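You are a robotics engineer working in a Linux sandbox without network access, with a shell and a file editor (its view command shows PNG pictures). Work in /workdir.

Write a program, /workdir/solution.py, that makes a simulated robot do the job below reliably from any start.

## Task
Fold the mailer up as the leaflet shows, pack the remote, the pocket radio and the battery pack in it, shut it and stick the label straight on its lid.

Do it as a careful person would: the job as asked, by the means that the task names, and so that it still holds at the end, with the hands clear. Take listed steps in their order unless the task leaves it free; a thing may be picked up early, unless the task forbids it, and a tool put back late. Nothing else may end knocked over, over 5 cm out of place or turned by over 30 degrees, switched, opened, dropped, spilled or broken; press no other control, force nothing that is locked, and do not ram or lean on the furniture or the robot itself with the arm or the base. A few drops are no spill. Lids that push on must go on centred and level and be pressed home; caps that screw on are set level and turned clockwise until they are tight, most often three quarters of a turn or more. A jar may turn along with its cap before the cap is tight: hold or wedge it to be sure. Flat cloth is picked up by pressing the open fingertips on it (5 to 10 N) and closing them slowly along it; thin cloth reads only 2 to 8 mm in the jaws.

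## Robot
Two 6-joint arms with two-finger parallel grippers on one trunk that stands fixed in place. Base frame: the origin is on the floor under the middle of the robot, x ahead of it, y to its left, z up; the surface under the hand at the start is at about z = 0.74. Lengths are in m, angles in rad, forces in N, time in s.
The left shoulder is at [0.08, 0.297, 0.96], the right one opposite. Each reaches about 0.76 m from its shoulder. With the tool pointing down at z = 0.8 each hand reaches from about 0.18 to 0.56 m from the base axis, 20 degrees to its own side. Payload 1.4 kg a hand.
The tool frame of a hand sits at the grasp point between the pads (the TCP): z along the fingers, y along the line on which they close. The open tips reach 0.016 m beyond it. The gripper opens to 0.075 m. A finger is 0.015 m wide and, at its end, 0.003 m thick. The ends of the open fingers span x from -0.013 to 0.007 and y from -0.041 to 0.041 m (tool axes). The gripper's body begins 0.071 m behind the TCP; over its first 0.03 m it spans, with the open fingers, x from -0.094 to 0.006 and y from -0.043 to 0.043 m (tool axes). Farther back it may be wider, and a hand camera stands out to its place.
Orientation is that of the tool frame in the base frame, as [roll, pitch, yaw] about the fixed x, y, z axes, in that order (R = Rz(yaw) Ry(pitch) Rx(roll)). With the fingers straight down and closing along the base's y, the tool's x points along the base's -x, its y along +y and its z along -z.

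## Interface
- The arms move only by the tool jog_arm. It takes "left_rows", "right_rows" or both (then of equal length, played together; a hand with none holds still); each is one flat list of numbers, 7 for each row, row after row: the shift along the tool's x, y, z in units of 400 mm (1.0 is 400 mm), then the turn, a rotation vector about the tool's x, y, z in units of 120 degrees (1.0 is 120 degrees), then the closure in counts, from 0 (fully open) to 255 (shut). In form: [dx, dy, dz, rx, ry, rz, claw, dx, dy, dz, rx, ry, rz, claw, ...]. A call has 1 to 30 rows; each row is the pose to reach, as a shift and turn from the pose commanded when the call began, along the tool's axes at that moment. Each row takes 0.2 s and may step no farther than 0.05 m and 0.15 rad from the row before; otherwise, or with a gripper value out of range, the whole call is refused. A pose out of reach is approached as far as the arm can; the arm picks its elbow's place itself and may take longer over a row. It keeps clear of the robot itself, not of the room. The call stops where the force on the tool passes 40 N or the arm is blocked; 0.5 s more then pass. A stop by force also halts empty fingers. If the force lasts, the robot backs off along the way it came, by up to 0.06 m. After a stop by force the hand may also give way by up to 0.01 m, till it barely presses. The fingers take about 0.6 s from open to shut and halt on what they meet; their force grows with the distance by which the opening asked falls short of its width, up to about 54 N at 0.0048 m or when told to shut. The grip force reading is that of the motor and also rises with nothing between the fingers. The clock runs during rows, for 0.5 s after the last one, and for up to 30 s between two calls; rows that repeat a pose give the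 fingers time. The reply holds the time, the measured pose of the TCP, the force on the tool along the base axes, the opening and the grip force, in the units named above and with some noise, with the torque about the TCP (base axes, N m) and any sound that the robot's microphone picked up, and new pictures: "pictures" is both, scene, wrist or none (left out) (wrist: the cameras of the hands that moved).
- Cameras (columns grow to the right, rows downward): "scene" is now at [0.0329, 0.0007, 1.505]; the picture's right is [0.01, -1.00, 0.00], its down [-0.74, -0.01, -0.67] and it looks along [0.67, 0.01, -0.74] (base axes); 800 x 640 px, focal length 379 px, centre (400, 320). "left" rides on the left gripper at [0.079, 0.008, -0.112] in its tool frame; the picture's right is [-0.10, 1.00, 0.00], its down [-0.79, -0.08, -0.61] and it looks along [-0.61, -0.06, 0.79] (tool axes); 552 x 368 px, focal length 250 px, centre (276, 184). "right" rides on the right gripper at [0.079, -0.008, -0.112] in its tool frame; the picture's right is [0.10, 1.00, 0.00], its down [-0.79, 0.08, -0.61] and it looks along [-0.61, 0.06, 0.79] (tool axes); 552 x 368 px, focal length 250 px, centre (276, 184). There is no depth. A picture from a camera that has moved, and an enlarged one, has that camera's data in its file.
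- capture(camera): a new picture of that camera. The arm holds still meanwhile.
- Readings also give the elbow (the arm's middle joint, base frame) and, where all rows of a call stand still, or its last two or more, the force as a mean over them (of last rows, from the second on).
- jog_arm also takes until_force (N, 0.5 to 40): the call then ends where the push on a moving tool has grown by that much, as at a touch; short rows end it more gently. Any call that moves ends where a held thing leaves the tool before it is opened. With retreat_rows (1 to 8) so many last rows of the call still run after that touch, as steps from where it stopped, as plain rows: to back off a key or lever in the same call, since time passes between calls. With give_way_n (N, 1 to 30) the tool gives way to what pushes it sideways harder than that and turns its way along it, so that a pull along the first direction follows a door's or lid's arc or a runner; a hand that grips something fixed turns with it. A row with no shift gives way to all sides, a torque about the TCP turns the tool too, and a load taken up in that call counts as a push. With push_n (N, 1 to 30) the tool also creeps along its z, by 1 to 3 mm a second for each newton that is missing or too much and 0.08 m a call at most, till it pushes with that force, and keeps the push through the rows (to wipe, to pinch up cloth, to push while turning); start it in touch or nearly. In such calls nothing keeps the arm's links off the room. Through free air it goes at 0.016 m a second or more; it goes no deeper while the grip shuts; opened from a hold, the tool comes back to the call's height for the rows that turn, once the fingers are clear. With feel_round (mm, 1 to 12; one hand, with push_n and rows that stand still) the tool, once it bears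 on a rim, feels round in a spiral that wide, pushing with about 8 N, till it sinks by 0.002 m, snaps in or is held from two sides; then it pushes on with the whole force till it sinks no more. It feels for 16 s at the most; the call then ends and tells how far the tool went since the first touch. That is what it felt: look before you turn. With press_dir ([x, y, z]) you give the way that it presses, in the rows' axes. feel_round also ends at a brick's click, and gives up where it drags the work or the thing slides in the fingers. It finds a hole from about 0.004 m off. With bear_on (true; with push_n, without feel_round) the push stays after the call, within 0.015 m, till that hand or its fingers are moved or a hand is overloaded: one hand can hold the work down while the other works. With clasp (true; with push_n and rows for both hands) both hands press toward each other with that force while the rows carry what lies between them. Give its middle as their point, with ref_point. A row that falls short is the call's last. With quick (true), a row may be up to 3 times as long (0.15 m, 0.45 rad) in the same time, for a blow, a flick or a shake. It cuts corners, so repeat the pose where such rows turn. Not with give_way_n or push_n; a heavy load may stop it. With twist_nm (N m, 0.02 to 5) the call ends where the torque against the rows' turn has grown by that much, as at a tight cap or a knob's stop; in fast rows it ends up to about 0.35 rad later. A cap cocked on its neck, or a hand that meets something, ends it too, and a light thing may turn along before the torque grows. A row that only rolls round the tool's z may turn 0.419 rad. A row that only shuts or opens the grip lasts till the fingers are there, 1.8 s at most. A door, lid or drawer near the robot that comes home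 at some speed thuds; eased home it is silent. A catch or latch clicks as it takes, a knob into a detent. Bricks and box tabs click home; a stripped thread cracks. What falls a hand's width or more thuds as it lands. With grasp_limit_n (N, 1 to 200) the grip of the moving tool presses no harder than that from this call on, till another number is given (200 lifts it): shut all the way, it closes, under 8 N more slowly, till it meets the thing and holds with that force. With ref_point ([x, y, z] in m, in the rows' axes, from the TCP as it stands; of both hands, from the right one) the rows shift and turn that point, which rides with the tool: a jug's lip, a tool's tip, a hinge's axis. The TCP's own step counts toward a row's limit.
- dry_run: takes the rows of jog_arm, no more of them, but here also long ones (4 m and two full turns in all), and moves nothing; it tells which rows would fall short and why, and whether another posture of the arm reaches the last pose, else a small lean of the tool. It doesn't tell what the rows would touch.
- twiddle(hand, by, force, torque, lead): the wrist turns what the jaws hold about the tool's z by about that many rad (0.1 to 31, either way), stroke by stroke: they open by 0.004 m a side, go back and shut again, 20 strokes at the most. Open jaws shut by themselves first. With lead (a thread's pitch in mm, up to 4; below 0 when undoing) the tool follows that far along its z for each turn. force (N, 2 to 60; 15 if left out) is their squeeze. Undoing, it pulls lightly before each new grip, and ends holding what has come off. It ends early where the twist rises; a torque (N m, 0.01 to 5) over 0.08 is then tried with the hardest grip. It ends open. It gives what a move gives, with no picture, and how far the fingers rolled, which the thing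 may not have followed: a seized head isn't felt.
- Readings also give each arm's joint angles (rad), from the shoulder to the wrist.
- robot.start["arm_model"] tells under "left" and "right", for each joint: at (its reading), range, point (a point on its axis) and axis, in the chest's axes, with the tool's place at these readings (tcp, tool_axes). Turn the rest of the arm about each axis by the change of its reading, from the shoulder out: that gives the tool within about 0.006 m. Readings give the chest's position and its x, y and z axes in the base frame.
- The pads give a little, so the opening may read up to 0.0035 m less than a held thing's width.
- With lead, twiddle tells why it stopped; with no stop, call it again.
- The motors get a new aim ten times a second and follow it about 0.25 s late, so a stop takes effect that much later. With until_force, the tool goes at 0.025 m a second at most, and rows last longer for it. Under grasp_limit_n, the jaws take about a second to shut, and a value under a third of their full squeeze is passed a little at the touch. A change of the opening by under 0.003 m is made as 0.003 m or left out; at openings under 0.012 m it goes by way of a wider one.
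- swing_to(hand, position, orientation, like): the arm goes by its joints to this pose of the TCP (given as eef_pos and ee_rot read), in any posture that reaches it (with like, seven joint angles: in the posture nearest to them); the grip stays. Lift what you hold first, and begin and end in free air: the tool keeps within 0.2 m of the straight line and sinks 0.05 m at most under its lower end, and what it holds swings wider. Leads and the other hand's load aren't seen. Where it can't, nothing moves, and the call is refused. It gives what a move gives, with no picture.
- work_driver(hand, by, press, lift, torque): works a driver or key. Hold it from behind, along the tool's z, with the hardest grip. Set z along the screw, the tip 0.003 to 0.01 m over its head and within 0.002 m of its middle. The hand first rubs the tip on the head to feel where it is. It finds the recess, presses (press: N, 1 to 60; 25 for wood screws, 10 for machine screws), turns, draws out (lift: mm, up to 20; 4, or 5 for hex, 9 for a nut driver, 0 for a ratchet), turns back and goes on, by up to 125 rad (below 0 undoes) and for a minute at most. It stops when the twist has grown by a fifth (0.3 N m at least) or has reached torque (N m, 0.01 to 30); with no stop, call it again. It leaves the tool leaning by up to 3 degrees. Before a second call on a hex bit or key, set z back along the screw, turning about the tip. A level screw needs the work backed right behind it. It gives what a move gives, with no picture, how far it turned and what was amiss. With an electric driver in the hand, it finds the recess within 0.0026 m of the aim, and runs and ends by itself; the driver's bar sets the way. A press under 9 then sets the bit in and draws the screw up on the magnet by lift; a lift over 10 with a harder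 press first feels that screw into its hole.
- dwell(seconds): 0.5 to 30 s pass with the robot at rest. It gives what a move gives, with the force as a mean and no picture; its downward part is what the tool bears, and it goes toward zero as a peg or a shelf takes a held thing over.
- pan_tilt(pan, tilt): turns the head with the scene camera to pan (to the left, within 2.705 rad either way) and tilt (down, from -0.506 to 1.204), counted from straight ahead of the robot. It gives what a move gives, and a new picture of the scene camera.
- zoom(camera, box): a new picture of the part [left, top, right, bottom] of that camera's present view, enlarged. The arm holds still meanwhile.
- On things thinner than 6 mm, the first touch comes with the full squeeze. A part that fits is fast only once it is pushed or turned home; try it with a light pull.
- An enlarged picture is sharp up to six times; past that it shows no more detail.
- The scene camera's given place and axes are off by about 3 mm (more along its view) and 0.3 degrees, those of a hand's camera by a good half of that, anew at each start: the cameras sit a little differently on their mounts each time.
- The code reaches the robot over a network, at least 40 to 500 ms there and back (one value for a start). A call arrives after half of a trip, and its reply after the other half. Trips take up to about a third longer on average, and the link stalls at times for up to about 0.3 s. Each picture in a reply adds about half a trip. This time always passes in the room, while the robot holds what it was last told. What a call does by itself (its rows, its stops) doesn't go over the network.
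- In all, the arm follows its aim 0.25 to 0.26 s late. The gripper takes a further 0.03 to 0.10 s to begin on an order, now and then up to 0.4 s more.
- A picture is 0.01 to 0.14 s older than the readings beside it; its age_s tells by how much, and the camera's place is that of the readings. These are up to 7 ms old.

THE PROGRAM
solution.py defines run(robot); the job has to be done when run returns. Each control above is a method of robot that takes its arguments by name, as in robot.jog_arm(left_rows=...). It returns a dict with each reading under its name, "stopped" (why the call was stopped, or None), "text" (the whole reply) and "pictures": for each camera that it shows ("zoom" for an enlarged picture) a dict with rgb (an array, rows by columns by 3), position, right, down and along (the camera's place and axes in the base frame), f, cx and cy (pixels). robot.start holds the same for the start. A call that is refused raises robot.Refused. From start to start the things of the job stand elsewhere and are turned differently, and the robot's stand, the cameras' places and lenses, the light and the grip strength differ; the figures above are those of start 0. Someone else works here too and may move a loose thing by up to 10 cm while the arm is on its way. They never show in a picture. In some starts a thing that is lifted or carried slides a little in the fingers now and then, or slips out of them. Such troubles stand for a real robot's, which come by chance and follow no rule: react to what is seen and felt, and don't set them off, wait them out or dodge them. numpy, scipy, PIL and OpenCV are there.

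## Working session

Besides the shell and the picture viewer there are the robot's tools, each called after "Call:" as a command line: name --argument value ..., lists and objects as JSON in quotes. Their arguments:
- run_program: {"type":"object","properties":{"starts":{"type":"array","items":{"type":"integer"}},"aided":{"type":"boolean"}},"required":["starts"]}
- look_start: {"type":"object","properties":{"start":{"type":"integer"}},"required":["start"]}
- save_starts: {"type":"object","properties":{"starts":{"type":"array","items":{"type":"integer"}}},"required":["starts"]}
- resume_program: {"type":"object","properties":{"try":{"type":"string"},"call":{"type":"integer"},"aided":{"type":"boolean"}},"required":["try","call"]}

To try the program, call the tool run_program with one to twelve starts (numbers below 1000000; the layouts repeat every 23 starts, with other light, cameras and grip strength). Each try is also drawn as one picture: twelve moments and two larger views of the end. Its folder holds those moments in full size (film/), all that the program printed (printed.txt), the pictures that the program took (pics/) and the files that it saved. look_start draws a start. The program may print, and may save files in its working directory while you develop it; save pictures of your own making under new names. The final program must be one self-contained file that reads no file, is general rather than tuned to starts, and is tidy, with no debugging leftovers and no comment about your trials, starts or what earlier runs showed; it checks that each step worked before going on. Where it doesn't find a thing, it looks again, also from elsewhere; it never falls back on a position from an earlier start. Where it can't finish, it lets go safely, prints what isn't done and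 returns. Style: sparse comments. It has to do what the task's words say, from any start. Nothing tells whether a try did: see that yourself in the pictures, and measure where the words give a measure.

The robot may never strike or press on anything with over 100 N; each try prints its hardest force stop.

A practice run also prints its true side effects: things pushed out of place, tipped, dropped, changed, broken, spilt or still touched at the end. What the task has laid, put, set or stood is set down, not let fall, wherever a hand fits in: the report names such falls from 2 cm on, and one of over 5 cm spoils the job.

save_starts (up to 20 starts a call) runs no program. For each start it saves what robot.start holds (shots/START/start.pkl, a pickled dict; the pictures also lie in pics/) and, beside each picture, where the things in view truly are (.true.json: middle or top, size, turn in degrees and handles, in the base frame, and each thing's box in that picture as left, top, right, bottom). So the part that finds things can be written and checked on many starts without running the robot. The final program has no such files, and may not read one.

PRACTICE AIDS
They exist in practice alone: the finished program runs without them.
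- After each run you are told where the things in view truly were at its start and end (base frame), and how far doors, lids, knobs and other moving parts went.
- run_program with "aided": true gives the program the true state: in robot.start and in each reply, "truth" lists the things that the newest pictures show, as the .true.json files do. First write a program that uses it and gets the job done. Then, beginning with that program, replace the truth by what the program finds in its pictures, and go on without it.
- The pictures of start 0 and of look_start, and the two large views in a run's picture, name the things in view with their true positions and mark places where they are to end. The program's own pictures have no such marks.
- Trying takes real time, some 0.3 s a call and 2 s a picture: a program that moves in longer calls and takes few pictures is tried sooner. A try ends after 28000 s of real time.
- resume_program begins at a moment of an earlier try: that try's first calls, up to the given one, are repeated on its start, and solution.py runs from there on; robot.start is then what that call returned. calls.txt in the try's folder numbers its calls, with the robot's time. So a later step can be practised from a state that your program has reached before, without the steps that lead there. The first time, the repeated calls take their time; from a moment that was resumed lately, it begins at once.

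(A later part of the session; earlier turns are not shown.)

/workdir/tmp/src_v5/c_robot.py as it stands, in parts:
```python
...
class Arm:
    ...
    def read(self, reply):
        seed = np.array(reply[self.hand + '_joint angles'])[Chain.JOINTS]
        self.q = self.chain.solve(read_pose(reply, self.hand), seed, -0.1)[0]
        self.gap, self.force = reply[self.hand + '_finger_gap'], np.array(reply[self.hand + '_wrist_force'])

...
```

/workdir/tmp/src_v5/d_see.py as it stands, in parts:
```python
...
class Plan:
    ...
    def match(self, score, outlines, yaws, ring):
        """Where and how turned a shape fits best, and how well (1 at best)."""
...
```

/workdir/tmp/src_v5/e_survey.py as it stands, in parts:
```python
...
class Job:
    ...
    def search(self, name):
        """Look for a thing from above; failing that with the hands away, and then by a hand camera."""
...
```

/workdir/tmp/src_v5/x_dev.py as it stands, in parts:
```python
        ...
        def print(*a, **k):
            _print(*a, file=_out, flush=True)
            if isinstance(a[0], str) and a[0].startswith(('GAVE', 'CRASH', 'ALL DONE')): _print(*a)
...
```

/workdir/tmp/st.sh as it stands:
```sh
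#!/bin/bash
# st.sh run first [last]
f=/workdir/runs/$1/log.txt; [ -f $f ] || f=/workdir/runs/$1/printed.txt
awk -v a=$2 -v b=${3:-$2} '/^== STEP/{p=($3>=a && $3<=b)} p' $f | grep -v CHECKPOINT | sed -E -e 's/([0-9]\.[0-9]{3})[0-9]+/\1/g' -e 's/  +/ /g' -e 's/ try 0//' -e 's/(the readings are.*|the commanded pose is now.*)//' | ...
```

```bash
cd /workdir; sed -n '/^def crease_front/,/^def need\|^def behind/p' tmp/src_v4/g_fold.py | sed -n 16,60p; for s in 0 1 2 3 4 5 6 7 8 9 10 11; do echo "## $s"; W=125 tmp/st.sh 052_start$s 2 | grep -v "down\|waited\|STEP" | sed 's/ r \[.*F / F /' ; done | cut -c1-100 | head -150
```

```text
    def lifted(angle):
        return arm.pressing(turned(angle), job.way(0, 1, -20), job.at(x, -60, 3))
    edge = front_edge(job.angles.get('front', 0))[0]
    go(job, job.left, rest_pose(job.left))
    go(job, arm, pinch(30, -137, 35, 8), OPEN)
    bot.move({arm: pinch(30, -137, 6, 8)})
    bot.settle({arm: pinch(30, -137, 6, 8)}, 0.002, 1)
    bot.move({arm: arm.pressing(pinch(30, -137, 0, 8), -1.5 * UP, job.at(30, -137, 0))}, speed=0.04, rest=1)
    say(job, arm, f'down {near_pad()}')
    for ahead in (3, 8, 13, 18):
        bot.move({arm: arm.pressing(pinch(38 + ahead, edge + ahead, 0, 8), job.way(1.5, 1.5, -1.5), job.at(41, edge, 0))}, speed=0.04)
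        say(job, arm, f'touch {near_pad()}')
        if near_pad()[1] > edge + 1.5:
            break
    follow_pad()
    x = near_pad()[0]
    bot.move({arm: [arm.pressing(pinch(x, edge, 0, 3), job.way(0, 0.5, -4)), lifted(0)]}, speed=0.08)
    say(job, arm, f'pressed {near_pad()}')
    bot.move({arm: (lifted(0), claw_for(0.065))}, grasp_limit_n=28, rest=2)
    say(job, arm, f'squeezed {arm.gap} {near_pad()}')
    follow_pad()
    last = next(a for a in range(48, 0, -2) if arm.slack(arm.joints_for(turned(a), arm.q, -0.3)[0]) > 0.12)
    for part in (((7, 0.062), (14, 0.059), (21, 0.057)), ((28, 0.057), (35, 0.057)), (((35 + last) / 2, 0.057), (last, 0.057))):
        bot.move({arm: [(lifted(a), claw_for(g)) for a, g in part]}, speed=0.07, heed_slips=True)
        say(job, arm, f'lifted {arm.gap} {bot.reply["right_gripper_force"]} {near_pad()}')
        if bot.reply['stopped'] or arm.gap < 0.058:
            break
    bot.wait(4)
    say(job, arm, f'waited {arm.gap}')
    bot.move({arm: (shifted(arm.now, 0.002 * UP), claw_for(0.057))})
    bot.grip({arm: OPEN}, grasp_limit_n=200)
    bot.move({arm: [shifted(arm.aim, job.way(0, -0.012, 0.015)), pinch(x, -150, 70, 0)]})
    job.look(front=26)


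def behind_back(x, angle, r, out=0):
## 0
76 touch [ 42.147 -126.451 -1.038] F [0 -6 4] (399 30 -87) 
77 pressed [ 46.507 -129.457 -3.016] F [0 1 19] (402 30 -86) 
78 squeezed 0.066 [ 46.603 -127.358 -2.560] F [-0 -1 21] (402 30 -86) 
79 lifted 0.061 20.3 [ 45.663 -123.460 19.355] F [-1 -6 20] (403 30 -86) front=19
80 lifted 0.060 14.7 [ 44.754 -116.910 33.320] F [-0 -5 18] (403 30 -86) front=32
81 lifted 0.060 14.4 [ 44.725 -114.761 36.327] F [-0 -9 20] (403 30 -86) front=36
86 LOOK14 share 0.90 at [404 32 -86] moved [2 -1 1] err [0 2 0] front:15/16 | front=16
## 1
69 touch [ 38.544 -125.465 0.981 ] F [-4 -1 2] (397 128 -91) 
70 pressed [ 40.972 -131.614 -2.676] F [4 -3 22] (402 127 -91) 
71 squeezed 0.066 [ 42.004 -128.021 -2.268] F [1 -1 20] (403 127 -91) 
72 lifted 0.056 0.1 [ 42.222 -119.207 17.258] F [4 -5 20] (404 127 -91) 
77 LOOK14 share 0.89 at [401 127 -91] moved [6 -1 1] err [-5 -0 -1] front:1/0 | 
crease the front wall: 14 degrees short
83 touch [ 42.470 -119.060 1.325] F [-6 4 -1] (415 125 -89) 
84 pressed [ 45.555 -131.192 -2.612] F [3 -2 19] (418 125 -89) 
85 squeezed 0.066 [ 45.755 -128.871 -2.408 ] F [1 -2 21] (419 125 -89) 
86 lifted 0.060 15.2 [ 45.886 -121.958 18.215] F [3 -5 19] (420 125 -89) front=19
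87 lifted 0.060 14.4 [ 45.579 -114.532 32.221] F [4 -6 18] (420 125 -89) front=32
88 lifted 0.059 14.1 [ 45.448 -114.002 32.815] F [0 -3 18] (420 125 -89) 
93 LOOK15 share 0.88 at [416 125 -89] moved [5 -2 2] err [-5 0 0] front:13/14 | front=14
crease the front wall: 2 degrees short
99 touch [ 39.596 -126.323 0.711 ] F [-3 -0 2] (421 125 -89) 
100 touch [ 45.391 -119.503 0.914] F [-4 1 2] (426 123 -88) 
101 pressed [ 47.321 -132.215 -2.678] F [3 -3 21] (428 123 -88) 
102 squeezed 0.067 [ 46.962 -130.072 -2.690] F [-1 -2 21] (429 123 -88) 
103 lifted 0.058 13.9 [ 46.993 -120.239 19.151] F [-2 -1 19] (429 123 -88) front=35
104 lifted 0.058 13.2 [ 46.594 -113.455 31.749] F [2 -5 18] (429 123 -88) front=48
105 lifted 0.058 12.7 [ 46.367 -113.700 31.569] F [-2 1 19] (429 123 -88) 
 ! 107 jog_arm ['stopped in row 3 (right hand): the held thing left the tool; 
112 LOOK16 share 0.89 at [428 123 -88] moved [6 -2 1] err [-5 -1 -0] front:23/24 | front=24
## 2
85 touch [ 43.020 -121.087 -0.152] F [0 -1 4] (405 2 -91) 
86 pressed [ 46.214 -127.379 -1.988] F [1 0 22] (409 1 -91) 
87 squeezed 0.065 [ 45.670 -125.872 -1.631] F [0 -1 21] (410 1 -91) 
88 lifted 0.060 20.6 [ 44.480 -124.330 20.127] F [0 -6 20] (410 1 -91) front=20
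89 lifted 0.06 18.2 [ 43.608 -117.947 33.142] F [0 -7 18] (410 1 -91) front=33
90 lifted 0.06 16.8 [ 43.455 -112.363 40.304] F [-1 -5 17] (410 1 -91) front=41
95 LOOK17 share 0.90 at [408 -3 -91] moved [0 -3 2] err [-2 -4 0] front:18/19 | front=19
## 3
70 touch [ 43.808 -123.409 0.398] F [-1 0 4] (400 -5 -91) 
71 pressed [ 45.943 -132.914 -1.713] F [-1 5 19] (404 -5 -90) 
72 squeezed 0.066 [ 45.192 -130.268 -1.059] F [2 -1 20] (404 -5 -90) 
73 lifted 0.060 16.7 [ 45.984 -121.686 20.366] F [1 -3 18] (404 -5 -90) front=20
74 lifted 0.059 16.8 [ 46.197 -114.643 32.884] F [1 -4 17] (404 -5 -90) front=33
75 lifted 0.059 16.0 [ 46.138 -104.825 44.835] F [2 -6 17] (404 -5 -90) front=46
80 LOOK14 share 0.90 at [404 -5 -90] moved [5 -2 1] err [-1 0 -0] front:22/23 | front=23
## 4
57 touch [ 43.365 -122.434 -0.403] F [-1 0 2] (392 66 -88) 
58 pressed [ 46.520 -132.713 -2.847] F [-0 1 21] (394 66 -88) 
59 squeezed 0.066 [ 48.320 -129.826 -2.991] F [1 -1 21] (394 66 -88) 
60 lifted 0.060 15.2 [ 47.661 -123.030 18.994] F [-0 -4 18] (394 66 -88) front=20
61 lifted 0.060 14.8 [ 47.440 -116.500 32.094] F [1 -5 19] (394 66 -88) front=32
62 lifted 0.059 14.6 [ 47.274 -107.870 42.515] F [2 -5 20] (394 66 -88) front=44
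67 LOOK11 share 0.89 at [392 61 -88] moved [2 -1 1] err [-3 -5 -0] front:21/21 | front=21
## 5
65 touch [ 39.251 -130.688 -0.711] F [-2 -2 4] (382 -8 -89) 
66 touch [ 47.609 -119.921 -0.397] F [1 -2 6] (391 -10 -87) 
67 pressed [ 47.086 -133.006 -1.620] F [0 1 18] (394 -10 -87) 
68 squeezed 0.067 [ 47.352 -131.616 -1.477] F [0 -1 20] (394 -10 -87) 
69 lifted 0.060 17.5 [ 48.637 -121.044 20.305] F [-1 -2 18] (394 -10 -87) front=20
70 lifted 0.060 17.3 [ 48.051 -114.579 33.633] F [-1 -4 18] (394 -10 -87) front=32
71 lifted 0.059 14.8 [ 48.814 -104.001 44.495] F [0 -4 18] (394 -10 -87) front=46
76 LOOK13 share 0.89 at [396 -10 -86] moved [3 -3 2] err [3 0 -0] front:21/22 | front=22
## 6
76 touch [ 46.510 -120.348 -0.822] F [4 -5 4] (438 0 -88) 
77 pressed [ 49.991 -128.547 -1.338] F [2 -1 19] (441 -1 -87) 
78 squeezed 0.065 [ 50.745 -127.379 -1.157] F [1 -2 21] (441 0 -87) 
79 lifted 0.060 20.5 [ 50.120 -123.519 20.791] F [2 -8 19] (442 0 -87) front=20
80 lifted 0.06 17.3 [ 51.433 -118.341 33.146] F [-0 -6 18] (442 0 -87) front=34
81 lifted 0.06 16.9 [ 49.540 -115.711 33.306] F [-2 -0 18] (442 0 -87) 
86 LOOK15 share 0.89 at [440 0 -87] moved [2 -2 2] err [-3 0 0] front:13/14 | front=14
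crease the front wall: 2 degrees short
92 touch [ 48.225 -120.250 -0.692] F [-1 1 2] (449 -3 -86) 
93 pressed [ 50.727 -128.844 -1.061] F [1 -0 21] (451 -3 -85) 
94 squeezed 0.067 [ 51.117 -127.111 -1.087] F [1 -2 20] (452 -3 -85) 
95 lifted 0.059 23.4 [ 51.071 -121.095 20.562] F [2 -7 20] (453 -3 -85) front=34
96 lifted 0.058 17.3 [ 55.978 -125.293 28.679] F [-0 -8 16] (453 -3 -85) front=48
97 lifted 0.058 17.3 [ 47.491 -111.457 30.804] F [1 -5 18] (453 -3 -85) front=42
 ! 99 jog_arm ['stopped in row 3 (right hand): the held thing left the tool; 
104 LOOK16 share 0.89 at [452 -3 -86] moved [4 -3 1] err [-3 -0 -1] front:19/20 | front=20
## 7
84 touch [ 41.532 -130.330 -0.364] F [-4 -1 3] (395 4 -91) 
85 touch [ 49.694 -120.445 -0.186] F [-2 -0 3] (403 2 -89) 
86 pressed [ 51.591 -135.972 -3.582] F [0 1 19] (404 2 -89) 
87 squeezed 0.067 [ 52.710 -133.717 -3.215] F [1 -1 19] (404 2 -89) 
88 lifted 0.058 0.0 [ 53.987 -119.499 16.741] F [1 -2 17] (406 2 -89) 
89 lifted 0.058 0.0 [ 55.044 -112.450 29.337] F [1 -2 16] (406 2 -89) 
90 lifted 0.057 0.1 [ 55.356 -103.474 39.822] F [0 -3 15] (406 2 -89) 
95 LOOK17 share 0.89 at [401 -3 -89] moved [6 -2 1] err [-4 -5 -0] front:1/0 | 
crease the front wall: 14 degrees short
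101 touch [ 44.542 -122.674 -0.886] F [0 -1 7] (411 1 -88) 
102 pressed [ 44.587 -135.905 -3.434] F [0 1 17] (412 1 -88) 
103 squeezed 0.066 [ 45.074 -134.534 -3.001 ] F [0 1 18] (413 1 -88) 
104 lifted 0.058 0.0 [ 47.704 -117.982 15.840] F [2 -2 16] (413 1 -88) 
105 lifted 0.058 0.3 [ 48.81 -110.938 28.226] F [1 -2 15] (413 1 -88) 
106 lifted 0.057 0.0 [ 48.507 -101.806 38.087 ] F [2 -5 17] (413 1 -88) 
111 LOOK18 share 0.88 at [411 -4 -88] moved [8 -1 1] err [-3 -5 -0] front:1/0 | 
crease the front wall: 14 degrees short
117 touch [ 44.281 -128.776 -0.518] F [-1 -4 3] (414 1 -88) 
118 touch [ 52.231 -119.724 -0.432] F [1 -3 4] (423 0 -87) 
119 pressed [ 51.854 -136.274 -4.143] F [0 1 19] (425 0 -87) 
120 squeezed 0.067 [ 52.363 -132.616 -3.762] F [0 -1 18] (425 0 -87) 
121 lifted 0.057 0.1 [ 55.185 -119.571 16.907] F [2 -4 17] (426 0 -87) 
126 LOOK19 share 0.88 at [422 -6 -87] moved [5 -2 1] err [-4 -6 0] front:1/0 | 
crease the front wall: 14 degrees short
131 touch [ 46.016 -126.334 -0.386 ] F [-2 -0 3] (428 -1 -87) 
132 pressed [ 45.508 -134.554 -3.940] F [-1 4 15] (431 -1 -86) 
133 squeezed 0.067 [ 45.880 -131.805 -3.583] F [0 -0 17] (432 -1 -86) 
134 lifted 0.056 0.1 [ 47.919 -116.778 15.130] F [0 -1 17] (433 -1 -86) 
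139 LOOK20 share 0.88 at [429 -7 -86] moved [7 -1 1] err [-4 -6 -0] front:1/0 | 
crease the front wall: 14 degrees short
145 touch [ 42.922 -128.757 -0.821] F [-2 -3 4] (433 -1 -86) 
146 touch [ 50.494 -118.179 -0.569] F [-1 0 1] (443 -2 -85) 
147 pressed [ 49.441 -136.019 -4.871] F [0 3 18] (445 -2 -85) 
148 squeezed 0.067 [ 49.945 -132.315 -3.996] F [-1 1 19] (446 -2 -85) 
149 lifted 0.059 14.9 [ 51.867 -121.058 17.440] F [0 -2 17] (446 -2 -84) front=19
150 lifted 0.055 0.0 [ 52.885 -112.215 28.285] F [0 -3 15] (446 -2 -84) front=3
155 LOOK21 share 0.83 at [443 -7 -84] moved [6 -1 2] err [-4 -5 -0] front:6/6 | front=6
crease the front wall: 9 degrees short
GAVE UP crease the front wall ['insist:2286']
## 8
75 touch [ 46.844 -118.088 -1.102 ] F [-1 -2 3] (398 2 -90) 
76 pressed [ 49.706 -130.102 -2.221] F [1 -0 22] (400 2 -90) 
77 squeezed 0.067 [ 50.348 -129.055 -2.086] F [1 -2 21] (400 2 -90) 
78 lifted 0.060 21.3 [ 49.319 -123.353 20.115] F [0 -5 19] (400 2 -90) front=20
79 lifted 0.060 20.3 [ 48.635 -116.725 34.196] F [1 -6 20] (400 2 -90) front=34
80 lifted 0.06 19.4 [ 48.502 -110.354 42.108] F [-3 -0 18] (400 2 -90) front=43
85 LOOK13 share 0.90 at [410 6 -90] moved [2 -2 1] err [9 4 -0] front:18/20 | front=20
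## 9
89 touch [ 41.312 -126.787 -0.344] F [1 -5 3] (430 -10 -91) 
90 pressed [ 44.997 -129.656 -1.566] F [2 0 21] (435 -10 -91) 
91 squeezed 0.066 [ 45.057 -127.435 -1.584] F [0 0 21] (436 -10 -91) 
92 lifted 0.059 17.0 [ 46.837 -121.543 19.898] F [-1 -4 19] (437 -10 -91) front=19
93 lifted 0.056 0.0 [ 47.385 -113.546 30.822] F [2 -5 18] (436 -10 -91) front=3
98 LOOK18 share 0.88 at [436 -5 -90] moved [3 -1 1] err [-1 5 1] front:5/5 | 
crease the front wall: 10 degrees short
103 touch [ 44.851 -123.636 -0.221] F [1 -2 1] (440 -12 -90) 
104 pressed [ 46.876 -132.049 -1.968 ] F [-0 1 21] (441 -12 -90) 
105 squeezed 0.066 [ 47.991 -129.270 -1.520] F [1 -1 20] (443 -12 -90) front=7
106 lifted 0.060 17.4 [ 48.040 -122.365 20.112] F [-1 -4 20] (443 -12 -90) front=27
107 lifted 0.060 18.0 [ 47.750 -115.581 34.043] F [1 -6 18] (443 -12 -90) front=41
108 lifted 0.060 16.5 [ 47.526 -113.727 36.697] F [-1 -2 19] (443 -12 -90) front=44
113 LOOK19 share 0.89 at [443 -6 -90] moved [2 -2 1] err [-1 6 0] front:21/21 | front=21
## 10
71 touch [ 39.745 -126.414 0.364] F [-5 -0 -0] (396 2 -90) 
72 pressed [ 42.389 -129.296 -1.694] F [2 1 22] (400 1 -90) 
73 squeezed 0.066 [ 42.596 -128.080 -1.546] F [2 -1 21] (400 1 -90) 
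74 lifted 0.060 15.4 [ 43.593 -122.049 20.136] F [0 -3 19] (401 1 -90) front=19
```

```bash
cd /workdir; cat > tmp/c1.py <<'E'
import re,sys,glob
for run in sys.argv[1:]:
    L=open(f'runs/{run}/log.txt').read().split('== STEP 2')[1].split('== STEP 3')[0].split('\n')
    out=''
    for l in L:
        m=re.match(r'\d+ (down|touch|pressed|squeezed|lifted|held|rise\w*)( [\d.]+)?( [\d.]+)? \[(.*?)\] r \[(.*?)\].*?F \[(.*?)\] \((\d+).*?\)(.*)',l)
        if m:
            p=[float(x) for x in m[4].split()]; f=re.search(r'front=(\d+)',m[8])
            if m[1]=='down': out=f'{run[4:]:8s}z0 {p[2]:4.1f}|'; z0=p[2]
            elif m[1]=='touch': pass
            elif m[1]=='pressed': out+=f'p {p[1]:.0f} {p[2]-z0:4.1f}|'
            else: out+=f'{m[1][0]} {float(m[2])*1e3:.0f} {float(m[3] or -1):2.0f}N '+(f'{p[1]:.0f} {p[2]-z0:4.1f}' if m[1][0]=='s' else '')+(f' F{f[1]}' if f else '')+'|'
        m=re.search(r'LOOK.*front:(\d+)/(\d+)',l)
        if m and out: print(out,'=>',m[2]); out=''
E
python3 tmp/c1.py $(for s in 12 13 14 15 16 17 18 19 20 21 22 1; do echo 058_start$s; done)
```

```text
start12 z0 -0.2|p -135 -3.6|s 71  0N -134 -3.2|s 68  4N -132 -2.5|s 67 11N -131 -1.2|s 60  0N -129  0.7|l 57  0N | => 0
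start12 z0 -0.0|p -135 -4.2|s 71  0N -135 -4.1|s 68  0N -133 -2.9|s 66  6N -132 -2.8|s 63  8N -131 -1.2|l 56  0N | => 0
start12 z0 -0.1|p -133 -2.6|s 73  7N -133 -2.4|s 68  3N -130 -1.0|s 67 10N -130  0.2 F3|s 61  0N -128  2.3 F0|l 57  0N | => 0
start12 z0 -0.1|p -136 -4.3|s 71  0N -136 -4.3|s 68  0N -134 -3.0|s 65  0N -135 -2.9|s 62  7N -133 -2.6|l 56  0N | => 0
start12 z0 -0.4|p -132 -2.6|s 72  2N -132 -2.9|s 69  8N -131 -1.9|s 66  7N -130 -0.2|s 61  0N -128  1.9|l 56  0N | => 0
start13 z0  0.0|p -132 -2.6|s 71  0N -131 -2.1|s 68  0N -129 -1.6|s 66 11N -128 -1.0|s 63 10N -128  1.0|l 60 15N  F19|l 56  0N  F5| => 6
start13 z0 -0.0|p -133 -2.5|s 71  0N -133 -2.7|s 68  0N -131 -1.5|s 64  2N -130 -1.6|s 63 16N -129 -0.7 F9|l 60 18N  F28|l 60 18N  F42|l 59 16N  F49| => 24
start14 z0 -0.2|p -133 -3.0|s 71  0N -132 -2.5|s 68  0N -130 -1.8|s 67 12N -129 -1.3|s 63 14N -128  1.3|l 57  0N | => 0
start14 z0 -0.5|p -131 -2.5|s 71  0N -131 -2.8|s 68  0N -129 -1.7|s 64  0N -129 -1.5|s 63 10N -128 -0.7|l 56  0N | => 0
start14 z0 -0.2|p -130 -1.8|s 73  7N -130 -1.9|s 69  8N -129 -0.6|s 66  9N -128  0.8|s 60  0N -126  2.7|l 56  0N | => 0
start14 z0 -0.4|p -133 -3.0|s 71  0N -133 -3.1|s 68  0N -131 -1.8|s 64  0N -131 -2.2|s 62  5N -131 -2.1|l 56  0N | => 0
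start14 z0 -0.2|p -133 -2.8|s 72  5N -131 -2.0|s 71 12N -130 -1.5|s 67 14N -129  0.4|s 63  8N -128  2.1 F3|l 56  0N  F0| => 0
start15 z0 -0.2|p -137 -4.5|s 72  2N -135 -3.4|s 70 13N -134 -2.5|s 67 14N -132 -0.7|s 63 16N -131  0.8 F3|l 60 16N  F20|l 59 14N  F31|l 59 13N  F28| => 10
start15 z0 -0.4|p -136 -4.8|s 71  0N -136 -4.6|s 68  0N -134 -3.2|s 66 12N -133 -2.7|s 63 15N -132 -1.0|l 61 18N  F30|l 60 13N  F34|l 60 12N  F30| => 14
start15 z0 -0.3|p -134 -3.2|s 74 11N -133 -3.0|s 70 11N -132 -1.0|s 66 11N -131  1.3 F15|s 62  7N -130  3.3|l 60 19N  F32|l 60 18N  F46|l 60 17N | => 21
start16 z0  0.3|p -132 -4.1|s 72  0N -132 -3.9|s 68  5N -129 -3.1|s 66 10N -129 -2.3|s 62  7N -127 -0.6|l 57  0N | => 0
start16 z0  0.4|p -134 -3.6|s 71  0N -135 -4.1|s 68  0N -133 -3.4|s 66  9N -132 -3.3|s 62  7N -131 -1.9|l 56  0N | => 0
start16 z0  0.3|p -129 -3.3|s 72  5N -129 -3.0|s 70 13N -128 -2.1|s 66  5N -128 -0.8|s 63  9N -127  1.2 F3|l 57  0N  F0| => 0
start16 z0  0.2|p -133 -4.3|s 71  0N -132 -3.5|s 68  0N -132 -3.0|s 65  0N -132 -3.0|s 62 10N -130 -2.9|l 56  0N | => 0
start16 z0  0.2|p -132 -3.0|s 73  6N -132 -3.4|s 69  8N -130 -2.6|s 65  6N -129 -1.1|s 63  8N -129  0.5 F3|l 57  0N  F0| => 0
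start17 z0 -0.3|p -133 -3.0|s 71  0N -132 -3.0|s 70 11N -130 -1.7|s 65  8N -129 -0.9|s 64 14N -129  1.0 F3|l 60 18N  F20|l 60 18N  F33|l 60 15N  F47| => 23
start18 z0  0.8|p -133 -3.1|s 71  0N -131 -2.1|s 68  0N -130 -1.8|s 67 10N -129 -1.2|s 62  5N -128  0.6|l 60 14N  F19|l 60 14N  F32|l 60 14N  F44| => 21
start19 z0  0.3|p -133 -3.4|s 71  0N -133 -3.1|s 68  0N -131 -1.9|s 66 12N -130 -1.3|s 63 10N -129  0.6|l 57  0N | => 0
start19 z0  0.3|p -133 -3.5|s 71  0N -133 -3.4|s 68  0N -132 -2.3|s 65  0N -132 -2.1|s 64 15N -130 -0.7|l 57  0N | => 0
start19 z0  0.5|p -133 -2.7|s 73  6N -132 -2.7|s 70 11N -131 -1.1|s 66  8N -129  0.5|s 61  0N -127  2.1|l 56  0N | => 0
start19 z0  0.4|p -135 -4.0|s 71  0N -134 -3.8|s 68  0N -133 -3.0|s 65  0N -133 -3.0|s 61  5N -133 -2.6|l 57  0N | => 0
start19 z0  0.5|p -133 -2.7|s 72  3N -133 -2.5|s 71 13N -131 -1.5|s 66 12N -130  0.1 F3|s 63  7N -130  1.7|l 57  0N  F0| => 0
start20 z0  0.6|p -131 -3.0|s 71  0N -132 -3.7|s 68  0N -129 -2.4|s 66 11N -129 -1.9|s 63  9N -128  0.1|l 59 12N  F20|l 59 12N  F33|l 59 11N  F46| => 22
start21 z0  0.5|p -135 -2.4|s 71  0N -135 -2.2|s 69  2N -132 -1.5|s 67 14N -131 -0.2|s 63 12N -130  2.4 F4|l 56  0N  F0| => 0
start21 z0  0.7|p -136 -2.8|s 71  0N -135 -2.6|s 68  0N -134 -1.6|s 66  8N -133 -1.2|s 63  9N -132  0.2|l 59 15N  F19|l 56  0N  F1| => 4
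start21 z0  0.7|p -133 -1.7|s 73  6N -132 -1.7|s 69  8N -130  0.1|s 66  6N -129  1.3|s 64 12N -129  3.4 F8|l 60 20N  F24|l 60 19N  F38|l 60 16N  F49| => 24
start22 z0 -0.4|p -135 -3.8|s 72  3N -135 -4.0|s 69  9N -132 -2.8|s 66  9N -131 -1.5|s 62  9N -130 -0.3|l 57  0N | => 0
start22 z0 -0.1|p -135 -4.5|s 71  0N -135 -4.6|s 68  0N -134 -3.3|s 66 10N -132 -3.3|s 63 10N -131 -1.7|l 60 17N  F20|l 60 16N  F33|l 60 16N  F43| => 19
start1  z0  0.4|p -132 -4.6|s 72  2N -131 -4.1|s 69  5N -128 -3.0|s 65  6N -127 -3.0|s 63 11N -127 -1.6|l 59 14N  F18|l 56  0N  F0| => 3
start1  z0  0.5|p -136 -4.5|s 71  0N -135 -4.3|s 68  0N -134 -3.5|s 66 10N -132 -3.2|s 63 10N -131 -2.0|l 56  0N  F0| => 3
start1  z0  0.3|p -134 -3.5|s 72  5N -132 -3.5|s 70 10N -132 -1.9|s 64  1N -130  0.0 F6|s 63 13N -130  1.8|l 60 15N  F23|l 60 14N  F36|l 60 13N  F40| => 19
```

```bash
cd /workdir; W=170 tmp/st.sh 058_start18 24 25 | head -70; W=170 tmp/st.sh 058_start20 24 25 | head -60
```

```text
== STEP 24 turn the box for the label
 choose the label r [30.0, 1.0, 40.0, 32.0] room -14 slack 0.06 stand:-14@4/arm5 wall:-14@0/arm5 outerR:-3@3/fin10 topR:-2@3/fin10
 choose the label r [15.0, 1.0, 50.0, 40.0] room 15 slack 0.15
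445 carried l [-55 -69 35] aim [-97 -90 1] F [-1 -1 19] (390 52 -76) 
446 LOOK68 share 0.95 at [385 47 -76] moved [-5 -3 -1] err [-5 -5 -0] topL:85/66 innerL:95/79 | 
== STEP 25 shut the lid
451 LOOK69 share 0.95 at [385 47 -76] moved [0 0 0] err [-5 -5 -0] topL:85/66 innerL:95/78 | 
 choose the tuck flap l [0.0, 30.0, 0.0] room 13 slack 0.49
 choose the lid r [0.0, 38.0, 0.0] room 14 slack 0.58
453 lead 0 40 trim [4 1 3] l [-1 41 221] aim [-1 42 222] F [3 5 2] (390 52 -76) lid=1
454 lead 11 46 trim [3 1 3] l [-1 16 216] aim [-2 14 215] F [-3 -2 -1] (390 52 -76) flap=46 lid=8
455 lead 23 52 trim [0 0 3] l [-1 -13 200] aim [-3 -18 196] F [0 3 4] (390 52 -76) flap=53 lid=17
456 lead 34 58 trim [-2 -0 2] l [-1 -38 177] aim [-5 -43 172] F [2 4 2] (390 52 -76) flap=62 lid=28
457 lead 45 64 trim [-4 -1 0] l [-1 -57 151] aim [-7 -61 144] F [2 3 3] (390 52 -76) flap=67 lid=40 wingL=94
460 tuck 48 78 trim [-2 -1 3] l [-2 -62 130] aim [-12 -57 125] F [-2 -2 2] (390 52 -76) flap=76 lid=47 wingL=100
460 r [-2 51 82] aim [5 29 63] F [-1 6 3] (390 52 -76) 
461 tuck 50 92 trim [-3 -1 2] l [-3 -57 123] aim [-16 -43 119] F [3 -4 2] (390 52 -76) flap=90
461 r [-2 50 80] aim [10 13 49] F [1 1 7] (390 52 -76) 
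462 tuck 52 104 trim [-8 -2 -1] l [-3 -46 115] aim [-16 -32 117] F [1 -4 4] (390 52 -76) flap=111
462 r [-2 49 79] aim [20 -18 25] F [0 7 12] (390 52 -76) 
463 tuck 54 113 trim [-12 -3 -7] l [-4 -44 113] aim [-15 -30 115] F [-0 -5 5] (390 52 -76) flap=115 innerL=77
463 r [-3 52 75] aim [22 -20 21] F [3 -1 11] (390 52 -76) 
464 tuck 56 114 trim [-18 -4 -9] l [-12 -41 103] aim [-15 -33 107] F [-3 -2 3] (373 48 -77) lid=26 flap=63 wingL=94 innerL=62 topL=55
464 r [0 43 68] aim [23 -20 19] F [1 3 11] (373 48 -77) 
465 tuck 62 113 trim [-23 -6 -12] l [-15 -46 93] aim [-13 -44 96] F [-1 0 2] (347 41 -87) lid=22 flap=76 wingL=90
465 r [19 16 35] aim [26 -15 16] F [-0 2 4] (347 41 -87) 
466 tuck 68 112 trim [-25 -6 -15] l [-15 -52 80] aim [-12 -51 82] F [0 1 1] (337 39 -90) flap=61
466 r [27 6 22] aim [28 -9 13] F [1 1 3] (337 39 -90) 
467 tuck 73 108 trim [-25 -6 -16] l [-13 -58 67] aim [-11 -57 69] F [2 2 1] (337 39 -90) 
467 r [29 7 18] aim [30 -2 12] F [-1 3 1] (337 39 -90) 
469 over l [0 -16 121] aim [-0 -13 121] F [-4 -2 2] (317 48 -96) lid=2 flap=4
472 home l [-26 -51 45] aim [-28 -50 44] F [-1 -0 2] (317 48 -96) lid=10 back=88 bearL=87 outerL=51 flap=34
477 LOOK70 share 0.25 at [385 46 -83] moved [-0 -2 -7] err [64 -0 11] lid:45/nan flap:40/nan wingL:77/89 outerL:87/51 topL:85/56 innerL:95/63 wingR:81/89 | 
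478 LOOK71 try 1 share 0.66 at [374 37 -94] moved [-11 -10 -18] err [53 -9 -0] lid:32/nan flap:3/nan wingL:78/89 outerL:87/51 topL:85/56 innerL:95/63 | 
shut the lid: 54 degrees short
 choose the tuck flap l [-8.0, 30.0, 0.0] room 12 slack 0.34
 choose the lid r [-10.0, 30.0, 0.0] room 18 slack 0.51
480 lead 32 3 trim [4 -0 3] l [-1 -23 204] aim [-1 -23 206] F [2 7 2] (321 46 -94) flap=27
481 lead 35 18 trim [-0 0 1] l [-1 -30 199] aim [-1 -35 197] F [-1 -0 -1] (321 46 -94) flap=35 lid=15
482 lead 39 33 trim [-7 1 -7] l [-0 -39 193] aim [-2 -51 180] F [-0 6 7] (321 46 -94) flap=56 innerL=73 topL=47
483 lead 42 49 trim [-17 1 -23] l [-0 -44 184] aim [-2 -66 154] F [-3 2 13] (321 46 -94) flap=83 lid=19 innerL=81 topL=39
484 lead 45 64 trim [-3 0 -5] l [-3 -79 125] aim [-5 -77 120] F [-1 -2 3] (326 43 -94) flap=107 lid=15 innerL=70 bearL=90
487 tuck 48 78 trim [-4 0 4] l [-8 -62 121] aim [-8 -56 121] F [2 1 1] (343 44 -99) flap=96
487 r [8 31 67] aim [7 31 67] F [-4 7 -0] (343 44 -99) 
488 tuck 50 92 trim [-11 1 3] l [-10 -50 122] aim [-11 -43 124] F [2 3 1] (342 45 -100) lid=11 flap=92
488 r [10 28 60] aim [13 17 56] F [6 -5 2] (342 45 -100) 
489 tuck 52 104 trim [-23 2 -7] l [-11 -39 123] aim [-10 -36 124] F [5 4 -0] (331 47 -103) lid=6 flap=67 innerL=67
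489 r [18 12 43] aim [25 -7 36] F [1 2 3] (331 47 -103) 
490 tuck 54 113 trim [-25 2 -20] l [-9 -39 119] aim [-8 -39 119] F [1 1 1] (327 47 -104) back=91
490 r [24 7 34] aim [28 -10 32] F [2 -1 1] (327 47 -104) 
491 tuck 56 114 trim [-25 3 -25] l [-9 -38 106] aim [-8 -40 104] F [2 -0 4] (326 47 -104) lid=9 flap=83
491 r [25 6 31] aim [29 -8 30] F [1 0 2] (326 47 -104) 
492 tuck 62 113 trim [-25 4 -25] l [-9 -41 92] aim [-6 -42 91] F [-3 -0 6] (326 47 -104) lid=13 flap=92
492 r [28 7 26] aim [30 -1 26] F [-2 4 -0] (326 47 -104) 
493 tuck 68 112 trim [-25 5 -25] l [-7 -44 81] aim [-5 -44 82] F [-1 0 3] (326 47 -104) flap=61
493 r [33 9 22] aim [32 6 23] F [-3 4 -1] (326 47 -104) 
494 tuck 73 108 trim [-25 5 -25] l [-7 -49 68] aim [-5 -48 71] F [-0 -0 1] (326 47 -104) 
494 r [35 12 17] aim [33 13 21] F [5 -6 1] (326 47 -104) 
496 over l [7 -34 117] aim [-0 -15 120] F [1 -6 2] (322 51 -106) back=88 lid=-8 flap=92
499 home l [-18 -57 45] aim [-21 -56 46] F [-0 -0 -1] (332 51 -104) lid=3 flap=67 innerL=64 bearL=87
503 LOOK72 share 0.42 at [407 45 -104] moved [33 7 -10] err [75 -6 -0] lid:61/nan flap:45/nan wingL:76/88 outerL:87/51 topL:85/54 innerL:95/64 wingR:72/88 | topL=54
504 LOOK73 try 1 share 0.39 at [409 52 -104] moved [35 15 -10] err [77 1 0] lid:64/nan flap:20/nan wingL:66/88 outerL:87/51 topL:85/54 innerL:95/64 wingR:63/88 | 
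505 LOOK74 try 2 share 0.39 at [410 53 -104] moved [36 15 -10] err [78 2 -0] lid:77/nan flap:81/nan wingL:57/88 outerL:87/51 topL:85/54 innerL:95/64 wingR:61/88 | 
shut the lid: the mailer is not seen as it should be
506 LOOK75 share 0.42 at [407 44 -104] moved [33 7 -10] err [75 -7 0] lid:54/nan wingL:80/88 outerL:87/51 topL:85/54 innerL:95/64 wingR:71/88 | 
507 LOOK76 try 1 share 0.44 at [407 44 -104] moved [33 7 -10] err [75 -7 -0] lid:57/nan wingL:78/88 outerL:87/51 topL:85/54 innerL:95/64 wingR:71/88 | 
508 LOOK77 try 2 share 0.43 at [412 50 -104] moved [38 13 -10] err [80 -1 0] lid:62/nan wingL:79/88 outerL:86/51 topL:85/54 innerL:95/64 wingR:63/88 | 
shut the lid: the mailer is not seen as it should be
509 LOOK78 share 0.43 at [407 45 -104] moved [33 7 -10] err [75 -6 -0] lid:61/nan wingL:77/88 outerL:87/51 topL:85/54 innerL:95/64 wingR:72/88 | 
510 LOOK79 try 1 share 0.43 at [407 45 -104] moved [33 7 -10] err [75 -6 -0] lid:60/nan wingL:76/88 outerL:87/51 topL:85/54 innerL:95/64 wingR:71/88 | 
== STEP 24 turn the box for the label
 choose the label r [0.0, -1.0, 50.0, 48.0] room 23 slack 0.41
== STEP 25 shut the lid
390 LOOK58 share 0.77 at [393 48 -90] moved [0 -1 -1] err [2 0 0] topR:85/55 innerR:95/65 | 
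 choose the tuck flap l [0.0, 30.0, 0.0] room 15 slack 0.35
 choose the lid r [0.0, 30.0, 0.0] room 15 slack 0.69
392 lead 3 44 trim [3 0 3] l [1 32 218] aim [-1 32 219] F [3 7 3] (391 48 -90) lid=4
393 lead 13 49 trim [2 0 4] l [1 8 212] aim [-1 4 211] F [3 9 3] (391 48 -90) lid=11 innerR=67
394 lead 24 54 trim [-6 -0 -1] l [0 -11 201] aim [-3 -24 193] F [3 8 4] (391 48 -90 t2) flap=64 lid=14
395 lead 34 59 trim [-7 -0 -1] l [-1 -42 173] aim [-4 -53 165] F [0 1 0] (390 48 -90) flap=50 lid=2
396 lead 45 64 trim [-1 -0 4] l [-4 -68 142] aim [-5 -68 141] F [3 6 0] (390 48 -90) 
399 tuck 48 78 trim [-4 -0 6] l [-9 -57 129] aim [-9 -57 130] F [1 3 0] (376 103 -82) wingR=85 lid=14 flap=66 innerR=74 topR=50 outerR=39
399 r [-0 52 110] aim [8 26 64] F [3 6 13] (376 103 -82) 
400 tuck 50 92 trim [-12 -0 3] l [-13 -48 125] aim [-11 -48 125] F [1 -0 -0] (376 103 -82) innerR=78 topR=46
400 r [1 49 107] aim [15 9 50] F [8 -0 16] (376 103 -82) 
401 tuck 52 104 trim [-19 -0 -6] l [-12 -45 122] aim [-11 -44 122] F [1 1 2] (376 103 -82) wingR=80
401 r [3 44 103] aim [29 -22 28] F [5 7 22] (376 103 -82) 
402 tuck 54 113 trim [-25 -0 -14] l [-9 -42 114] aim [-9 -41 116] F [1 1 2] (376 103 -82) wingR=77
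402 r [3 43 102] aim [32 -24 25] F [6 5 22] (376 103 -82) 
403 tuck 56 114 trim [-25 -0 -17] l [-10 -47 104] aim [-9 -46 107] F [3 2 -1] (376 103 -82) wingR=74 lid=17 flap=63
403 r [4 42 102] aim [33 -24 23] F [8 4 22] (376 103 -82) 
404 tuck 62 113 trim [-25 -0 -21] l [-9 -50 93] aim [-7 -49 95] F [0 -0 2] (376 103 -82) wingR=70
404 r [5 43 101] aim [36 -18 19] F [2 6 23] (376 103 -82) 
405 tuck 68 112 trim [-25 -0 -24] l [-6 -53 78] aim [-5 -51 81] F [2 0 4] (376 103 -82) wingR=67 flap=58 outerR=36
405 r [5 42 100] aim [37 -11 17] F [4 3 23] (376 103 -82) 
406 tuck 73 108 trim [-25 -0 -23] l [-6 -57 65] aim [-4 -55 68] F [0 1 3] (376 103 -82) 
406 r [4 43 100] aim [39 -4 15] F [7 0 25] (376 103 -82) 
shut the lid: the left hand did not arrive
417 LOOK59 share 0.39 at [460 105 -86] moved [66 57 4] err [67 -4 19] lid:43/nan flap:98/48 | flap=48
418 LOOK60 try 1 share 0.20 at [385 58 -102] moved [-9 10 -12] err [-8 -51 3] lid:8/nan flap:98/48 wingL:84/90 | 
419 LOOK61 try 2 share 0.42 at [383 61 -105] moved [-10 13 -15] err [-10 -48 -0] lid:6/nan flap:98/48 wingL:80/90 | 
shut the lid: the mailer is not seen as it should be
420 LOOK62 share 0.32 unclear at [458 105 -86] moved [65 57 4] err [65 -4 19] lid:72/nan flap:98/48 | 
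421 LOOK63 try 1 share 0.29 at [463 109 -91] moved [69 61 -1] err [70 -0 14] lid:65/nan flap:98/48 | 
422 LOOK64 try 2 share 0.36 at [383 61 -105] moved [-10 12 -15] err [-10 -48 0] lid:6/nan flap:98/48 wingL:80/90 | 
shut the lid: the mailer is not seen as it should be
423 LOOK65 share 0.34 unclear at [459 105 -87] moved [65 57 3] err [66 -4 18] lid:75/nan flap:98/48 | 
424 LOOK66 try 1 share 0.17 at [385 57 -101] moved [-9 9 -11] err [-8 -52 4] lid:8/nan flap:98/48 wingL:77/90 | 
425 LOOK67 try 2 share 0.25 at [385 58 -102] moved [-8 10 -12] err [-8 -51 3] lid:8/nan flap:98/48 wingL:79/90 | 
shut the lid: the mailer is not seen as it should be
426 LOOK68 share 0.37 unclear at [459 105 -86] moved [65 57 4] err [66 -4 19] lid:43/nan flap:98/48 | 
427 LOOK69 try 1 share 0.29 at [463 109 -91] moved [69 61 -1] err [70 -0 14] lid:66/nan flap:98/48 | 
428 LOOK70 try 2 share 0.30 at [460 98 -106] moved [66 50 -16] err [67 -11 -1] lid:32/nan flap:98/48 wingL:74/90 | 
shut the lid: the mailer is not seen as it should be
GAVE UP shut the lid ['insist:2405']
```

```bash
cd /workdir; W=175 tmp/st.sh 058_start18 15 16; W=175 tmp/st.sh 058_start20 12 15
```

```text
== STEP 15 lock the left side
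291 LOOK42 share 0.93 at [393 41 -89] moved [-3 -1 -0] err [-5 -5 0] topL:35/22 innerL:8/19 | 
294 clamped 0.002 r [19 -63 10] aim [20 -64 10] F [3 -3 1] (400 46 -89) 
296 LOOK43 share 0.92 at [395 41 -89] moved [2 0 0] err [-5 -5 -1] | 
 choose the side l [-35.0, 28.0] room 4 slack 0.62
298 roll (np.float64(52.320), np.float64(42.957), 42, 42, 0.06, 2) l [-161 -31 78] aim [-160 -29 80] F [-2 3 -2] (400 46 -88) outerL=56
299 roll (72, np.float64(66.478), 42, 30, 0.06, 3) l [-120 -35 78] aim [-118 -35 77] F [-2 4 0] (400 46 -88) topL=27 outerL=83
300 roll (88, 90, 42, 12, 0.056, 4) l [-98 -39 61] aim [-99 -44 56] F [-5 -4 3] (400 46 -88) topL=64 innerL=37 outerL=90 bearL=90
301 roll (90, 98, 40, 0, 0.054, 6) l [-95 -42 59] aim [-99 -51 52] F [-4 -2 2] (400 46 -88) topL=76
302 roll (90, 118, 42, 0, 0.052, 8) l [-96 -47 41] aim [-102 -57 36] F [0 1 5] (400 46 -88) topL=98
303 roll (90, 135, 42, 0, 0.042, 10) l [-91 -45 35] aim [-105 -63 23] F [-0 0 8] (400 46 -88) innerL=41
304 gap 0.033 0.032 1.0 l [-90 -36 20] aim [-95 -46 11] F [-1 -1 6] (400 46 -88) innerL=55
 ! 305 jog_arm ['stopped in row 3 (left hand): the held thing left the tool; 
307 gap 0.026 0.025 8.4 l [-94 -35 20] aim [-98 -46 11] F [1 -1 6] (400 46 -88) innerL=62
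308 gap 0.019 0.020 12.8 l [-95 -35 20] aim [-101 -46 11] F [-1 2 4] (400 46 -88) innerL=83 topL=83
309 gap 0.014 0.015 6.8 l [-98 -34 21] aim [-101 -41 16] F [0 0 3] (400 46 -89) innerL=99 topL=73
310 gap 0.010 0.011 9.9 l [-100 -34 20] aim [-107 -49 5] F [-1 -3 12] (400 46 -89) innerL=107 topL=69
311 gap 0.010 0.011 7.2 l [-100 -30 12] aim [-112 -58 -11] F [-1 -1 15] (400 46 -89) 
313 gap 0.014 0.013 0.2 l [-100 -34 18] aim [-101 -41 16] F [1 2 -1] (400 46 -88) 
314 gap 0.010 0.013 0.2 l [-101 -33 16] aim [-107 -49 5] F [1 5 2] (400 46 -88) 
315 gap 0.010 0.010 0.7 l [-99 -27 6] aim [-112 -58 -11] F [0 3 8] (400 46 -88) 
319 LOOK44 share 0.93 at [395 41 -89] moved [0 0 0] err [-5 -5 -1] back:88/nan outerL:90/90 topL:85/70 innerL:95/109 | 
 choose the top of a wall l [25.0, 180.0] room 17 slack 0.36
321 top pressed l [-105 -13 63] aim [-136 -36 19] F [-1 0 17] (400 46 -88) 
 choose the top of a wall l [15.0, 180.0] room 13 slack 0.27
324 top pressed l [-105 -33 63] aim [-134 -56 28] F [-1 -1 17] (400 46 -88) 
== STEP 16 open the lid wide
 choose the lid l [115.0, 65.0, 0.0] room 12 slack 0.54
327 leant l [-75 135 128] aim [-79 132 118] F [-0 -4 3] (400 46 -88) lid=-42
329 LOOK45 share 0.85 at [395 41 -89] moved [0 0 -0] err [-5 -5 -1] lid:-26/-21 topL:85/70 | lid=-21
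== STEP 12 raise the right side
 choose the side r [-15.0, 20.0] room 5 slack 0.48
187 tilted l [-23 -64 24] aim [-23 -71 20] F [2 0 2] (390 99 -90 t9) 
190 outer up r [98 -15 57] aim [84 -17 65] F [5 0 -1] (395 104 -87) topR=6 outerR=90 innerR=4
191 fold (90, 5, 15, 35, 0, 5) r [96 -15 88] aim [88 -18 93] F [1 0 -2] (395 104 -87) 
192 fold (90, 10, 38, 32, 0, 5) r [85 -17 114] aim [83 -19 114] F [-1 4 -3] (395 104 -87) topR=10
193 fold (90, 35, 38, 25, 0, 5) r [75 -18 102] aim [73 -22 99] F [5 -4 2] (395 104 -87) innerR=15 topR=21 bearR=93
194 fold (90, 60, 38, 20, 0, 5) r [64 -19 90] aim [72 -25 78] F [3 -2 4] (395 104 -87) innerR=18 topR=42 bearR=97
195 fold (80, 85, 38, 20, 0, 5) r [68 -16 85] aim [86 -27 64] F [-2 1 8] (395 104 -87) innerR=27
196 fold (74, 98, 38, 20, 0, 5) r [72 -15 80] aim [95 -27 57] F [-1 -2 5] (395 104 -87) innerR=45 topR=38 outerR=86 bearR=88
197 held r [72 -15 80] aim [95 -27 57] F [-2 -1 6] (395 104 -87) 
199 LOOK27 share 0.91 at [398 104 -87] moved [6 7 2] err [3 0 -0] topL:34/22 outerR:48/50 topR:26/20 innerR:21/24 | innerR=24 topR=20 outerR=50
== STEP 13 stand the back wall up
202 carried l [-19 -71 8] aim [-48 -104 -21] F [-2 -4 18] (384 47 -91) 
203 LOOK28 share 0.89 at [386 48 -91] moved [-4 -2 -1] err [2 1 -0] topL:34/22 innerL:11/22 | 
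 choose the lid r [180.0, 60.0, 90.0] room -1 slack 0.41 wingR:-1@1/fin15
205 upright r [78 56 152] aim [75 40 150] F [1 12 -2] (382 46 -92 t1) front=90 lid=5
207 LOOK29 share 0.92 at [384 46 -92] moved [-2 -2 -1] err [2 0 -0] back:87/88 topL:34/22 innerL:11/22 | back=88
== STEP 14 lock the right side
 choose the side r [-25.0, 20.0] room 0 slack 0.66 arm:0@3/arm7
209 roll (np.float64(54.057), np.float64(44.667), 42, 42, 0.06, 2) r [156 -18 81] aim [157 -20 80] F [1 4 -4] (382 46 -92) outerR=58
210 roll (72, np.float64(67.333), 42, 30, 0.06, 3) r [118 -22 80] aim [118 -25 77] F [2 -1 -3] (382 46 -92) topR=26 innerR=28 outerR=82
211 roll (88, 90, 42, 12, 0.056, 4) r [98 -25 62] aim [100 -32 56] F [5 -4 3] (382 46 -92) topR=56 innerR=44 outerR=90
212 roll (90, 98, 40, 0, 0.054, 6) r [95 -28 59] aim [100 -37 51] F [4 -2 3] (382 46 -92) topR=69
213 roll (90, 118, 42, 0, 0.052, 8) r [94 -31 42] aim [104 -42 35] F [-0 2 3] (382 46 -92) topR=92
214 roll (90, 135, 42, 0, 0.042, 10) r [95 -35 29] aim [108 -46 21] F [-5 3 1] (382 46 -92) innerR=51 topR=98
215 gap 0.033 0.032 1.2 r [91 -33 14] aim [96 -34 10] F [-2 0 0] (382 46 -92) innerR=59
216 gap 0.026 0.024 10.2 r [94 -33 14] aim [99 -34 10] F [-1 1 1] (382 46 -92) innerR=76 topR=88
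 ! 217 jog_arm ['stopped in row 2 (right hand): the held thing left the tool; 
219 gap 0.019 0.019 1.7 r [98 -33 13] aim [102 -34 11] F [-2 0 1] (383 45 -92) innerR=94 topR=77
220 gap 0.014 0.013 0.2 r [102 -32 14] aim [101 -29 15] F [-1 2 -1] (383 46 -92) innerR=108 topR=70
221 gap 0.010 0.010 1.4 r [102 -32 9] aim [109 -36 5] F [-1 1 2] (383 45 -92) 
222 gap 0.010 0.010 2.0 r [102 -32 3] aim [114 -43 -13] F [-1 0 9] (383 45 -92) 
224 gap 0.014 0.014 0.1 r [102 -30 14] aim [101 -29 15] F [0 0 -1] (383 45 -92) 
225 gap 0.010 0.010 0.3 r [102 -32 7] aim [109 -36 5] F [-2 1 1] (383 45 -92) 
226 gap 0.010 0.010 0.3 r [103 -32 4] aim [114 -43 -13] F [-0 -1 8] (383 45 -92) 
230 LOOK30 share 0.89 unclear at [386 45 -92] moved [2 -1 0] err [3 0 -0] back:87/nan outerR:90/90 topR:85/69 innerR:95/110 | 
232 LOOK31 try 1 share 0.95 at [386 46 -92] moved [2 -0 0] err [3 1 0] back:87/87 topL:34/22 outerR:89/90 topR:33/69 innerR:30/109 | 
 choose the top of a wall r [25.0, 135.0] room -10 slack 0.80 wingR:-10@0/body3
234 top pressed r [105 -11 65] aim [142 -33 15] F [0 1 17] (384 45 -91) 
 choose the top of a wall r [25.0, 135.0] room 4 slack 0.78
237 top pressed r [105 -32 65] aim [143 -52 18] F [1 -1 17] (384 45 -91) 
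== STEP 15 lock the left side
244 LOOK32 share 0.81 at [387 46 -91] moved [0 0 1] err [3 1 -0] topL:34/22 innerL:11/22 topR:85/52 innerR:95/63 | wingL=5 topR=52 innerR=63
247 clamped 0.002 r [21 -64 10] aim [20 -64 10] F [0 -1 1] (385 46 -91) outerR=51 back=84
249 LOOK33 share 0.87 at [388 46 -91] moved [1 0 0] err [3 -0 -0] outerR:90/51 topR:85/52 innerR:95/63 | 
 choose the side l [-35.0, 20.0] room 6 slack 0.74
251 roll (np.float64(52.953), np.float64(45.529), 42, 42, 0.06, 2) l [-158 -31 77] aim [-157 -31 79] F [-2 2 -0] (385 46 -91) outerL=58
252 roll (72, np.float64(67.764), 42, 30, 0.06, 3) l [-117 -35 77] aim [-117 -36 77] F [-2 -4 0] (385 46 -91) topL=27 innerL=25 outerL=84
253 roll (88, 90, 42, 12, 0.056, 4) l [-97 -38 63] aim [-97 -43 58] F [-2 1 4] (385 46 -91) topL=59 innerL=40 outerL=90
254 roll (90, 98, 40, 0, 0.054, 6) l [-93 -40 59] aim [-96 -49 54] F [-2 -2 2] (385 46 -91) topL=71
255 roll (90, 118, 42, 0, 0.052, 8) l [-93 -43 44] aim [-97 -54 38] F [-0 2 4] (385 46 -91) topL=87 innerL=43
256 roll (90, 135, 42, 0, 0.042, 10) l [-90 -48 32] aim [-100 -58 26] F [-2 -1 4] (385 46 -91) innerL=49 topL=92
257 gap 0.033 0.032 0.7 l [-91 -41 15] aim [-92 -44 12] F [-0 -1 4] (385 46 -91) innerL=59 topL=98
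258 gap 0.026 0.025 0.6 l [-94 -41 16] aim [-96 -44 12] F [-0 -0 2] (385 45 -91) innerL=84 topL=80
 ! 259 jog_arm ['stopped in row 3 (left hand): the held thing left the tool; 
261 gap 0.019 0.019 1.3 l [-97 -41 16] aim [-99 -44 13] F [-0 1 3] (385 46 -91) innerL=94 topL=77
262 gap 0.014 0.014 0.0 l [-101 -40 16] aim [-100 -40 16] F [1 2 -0] (385 46 -91) innerL=107 topL=70
263 gap 0.010 0.010 1.0 l [-102 -39 12] aim [-104 -47 7] F [0 -0 5] (385 46 -91) innerL=101 topL=79
 ! 264 jog_arm ['heard: click, click']
264 gap 0.010 0.010 1.3 l [-101 -36 4] aim [-107 -54 -9] F [-1 -1 8] (385 46 -91) innerL=97 topL=82
268 LOOK34 share 0.84 at [388 47 -91] moved [1 1 -0] err [2 1 -0] back:87/nan outerL:90/90 topL:85/82 innerL:95/97 outerR:90/51 innerR:95/63 | 
```

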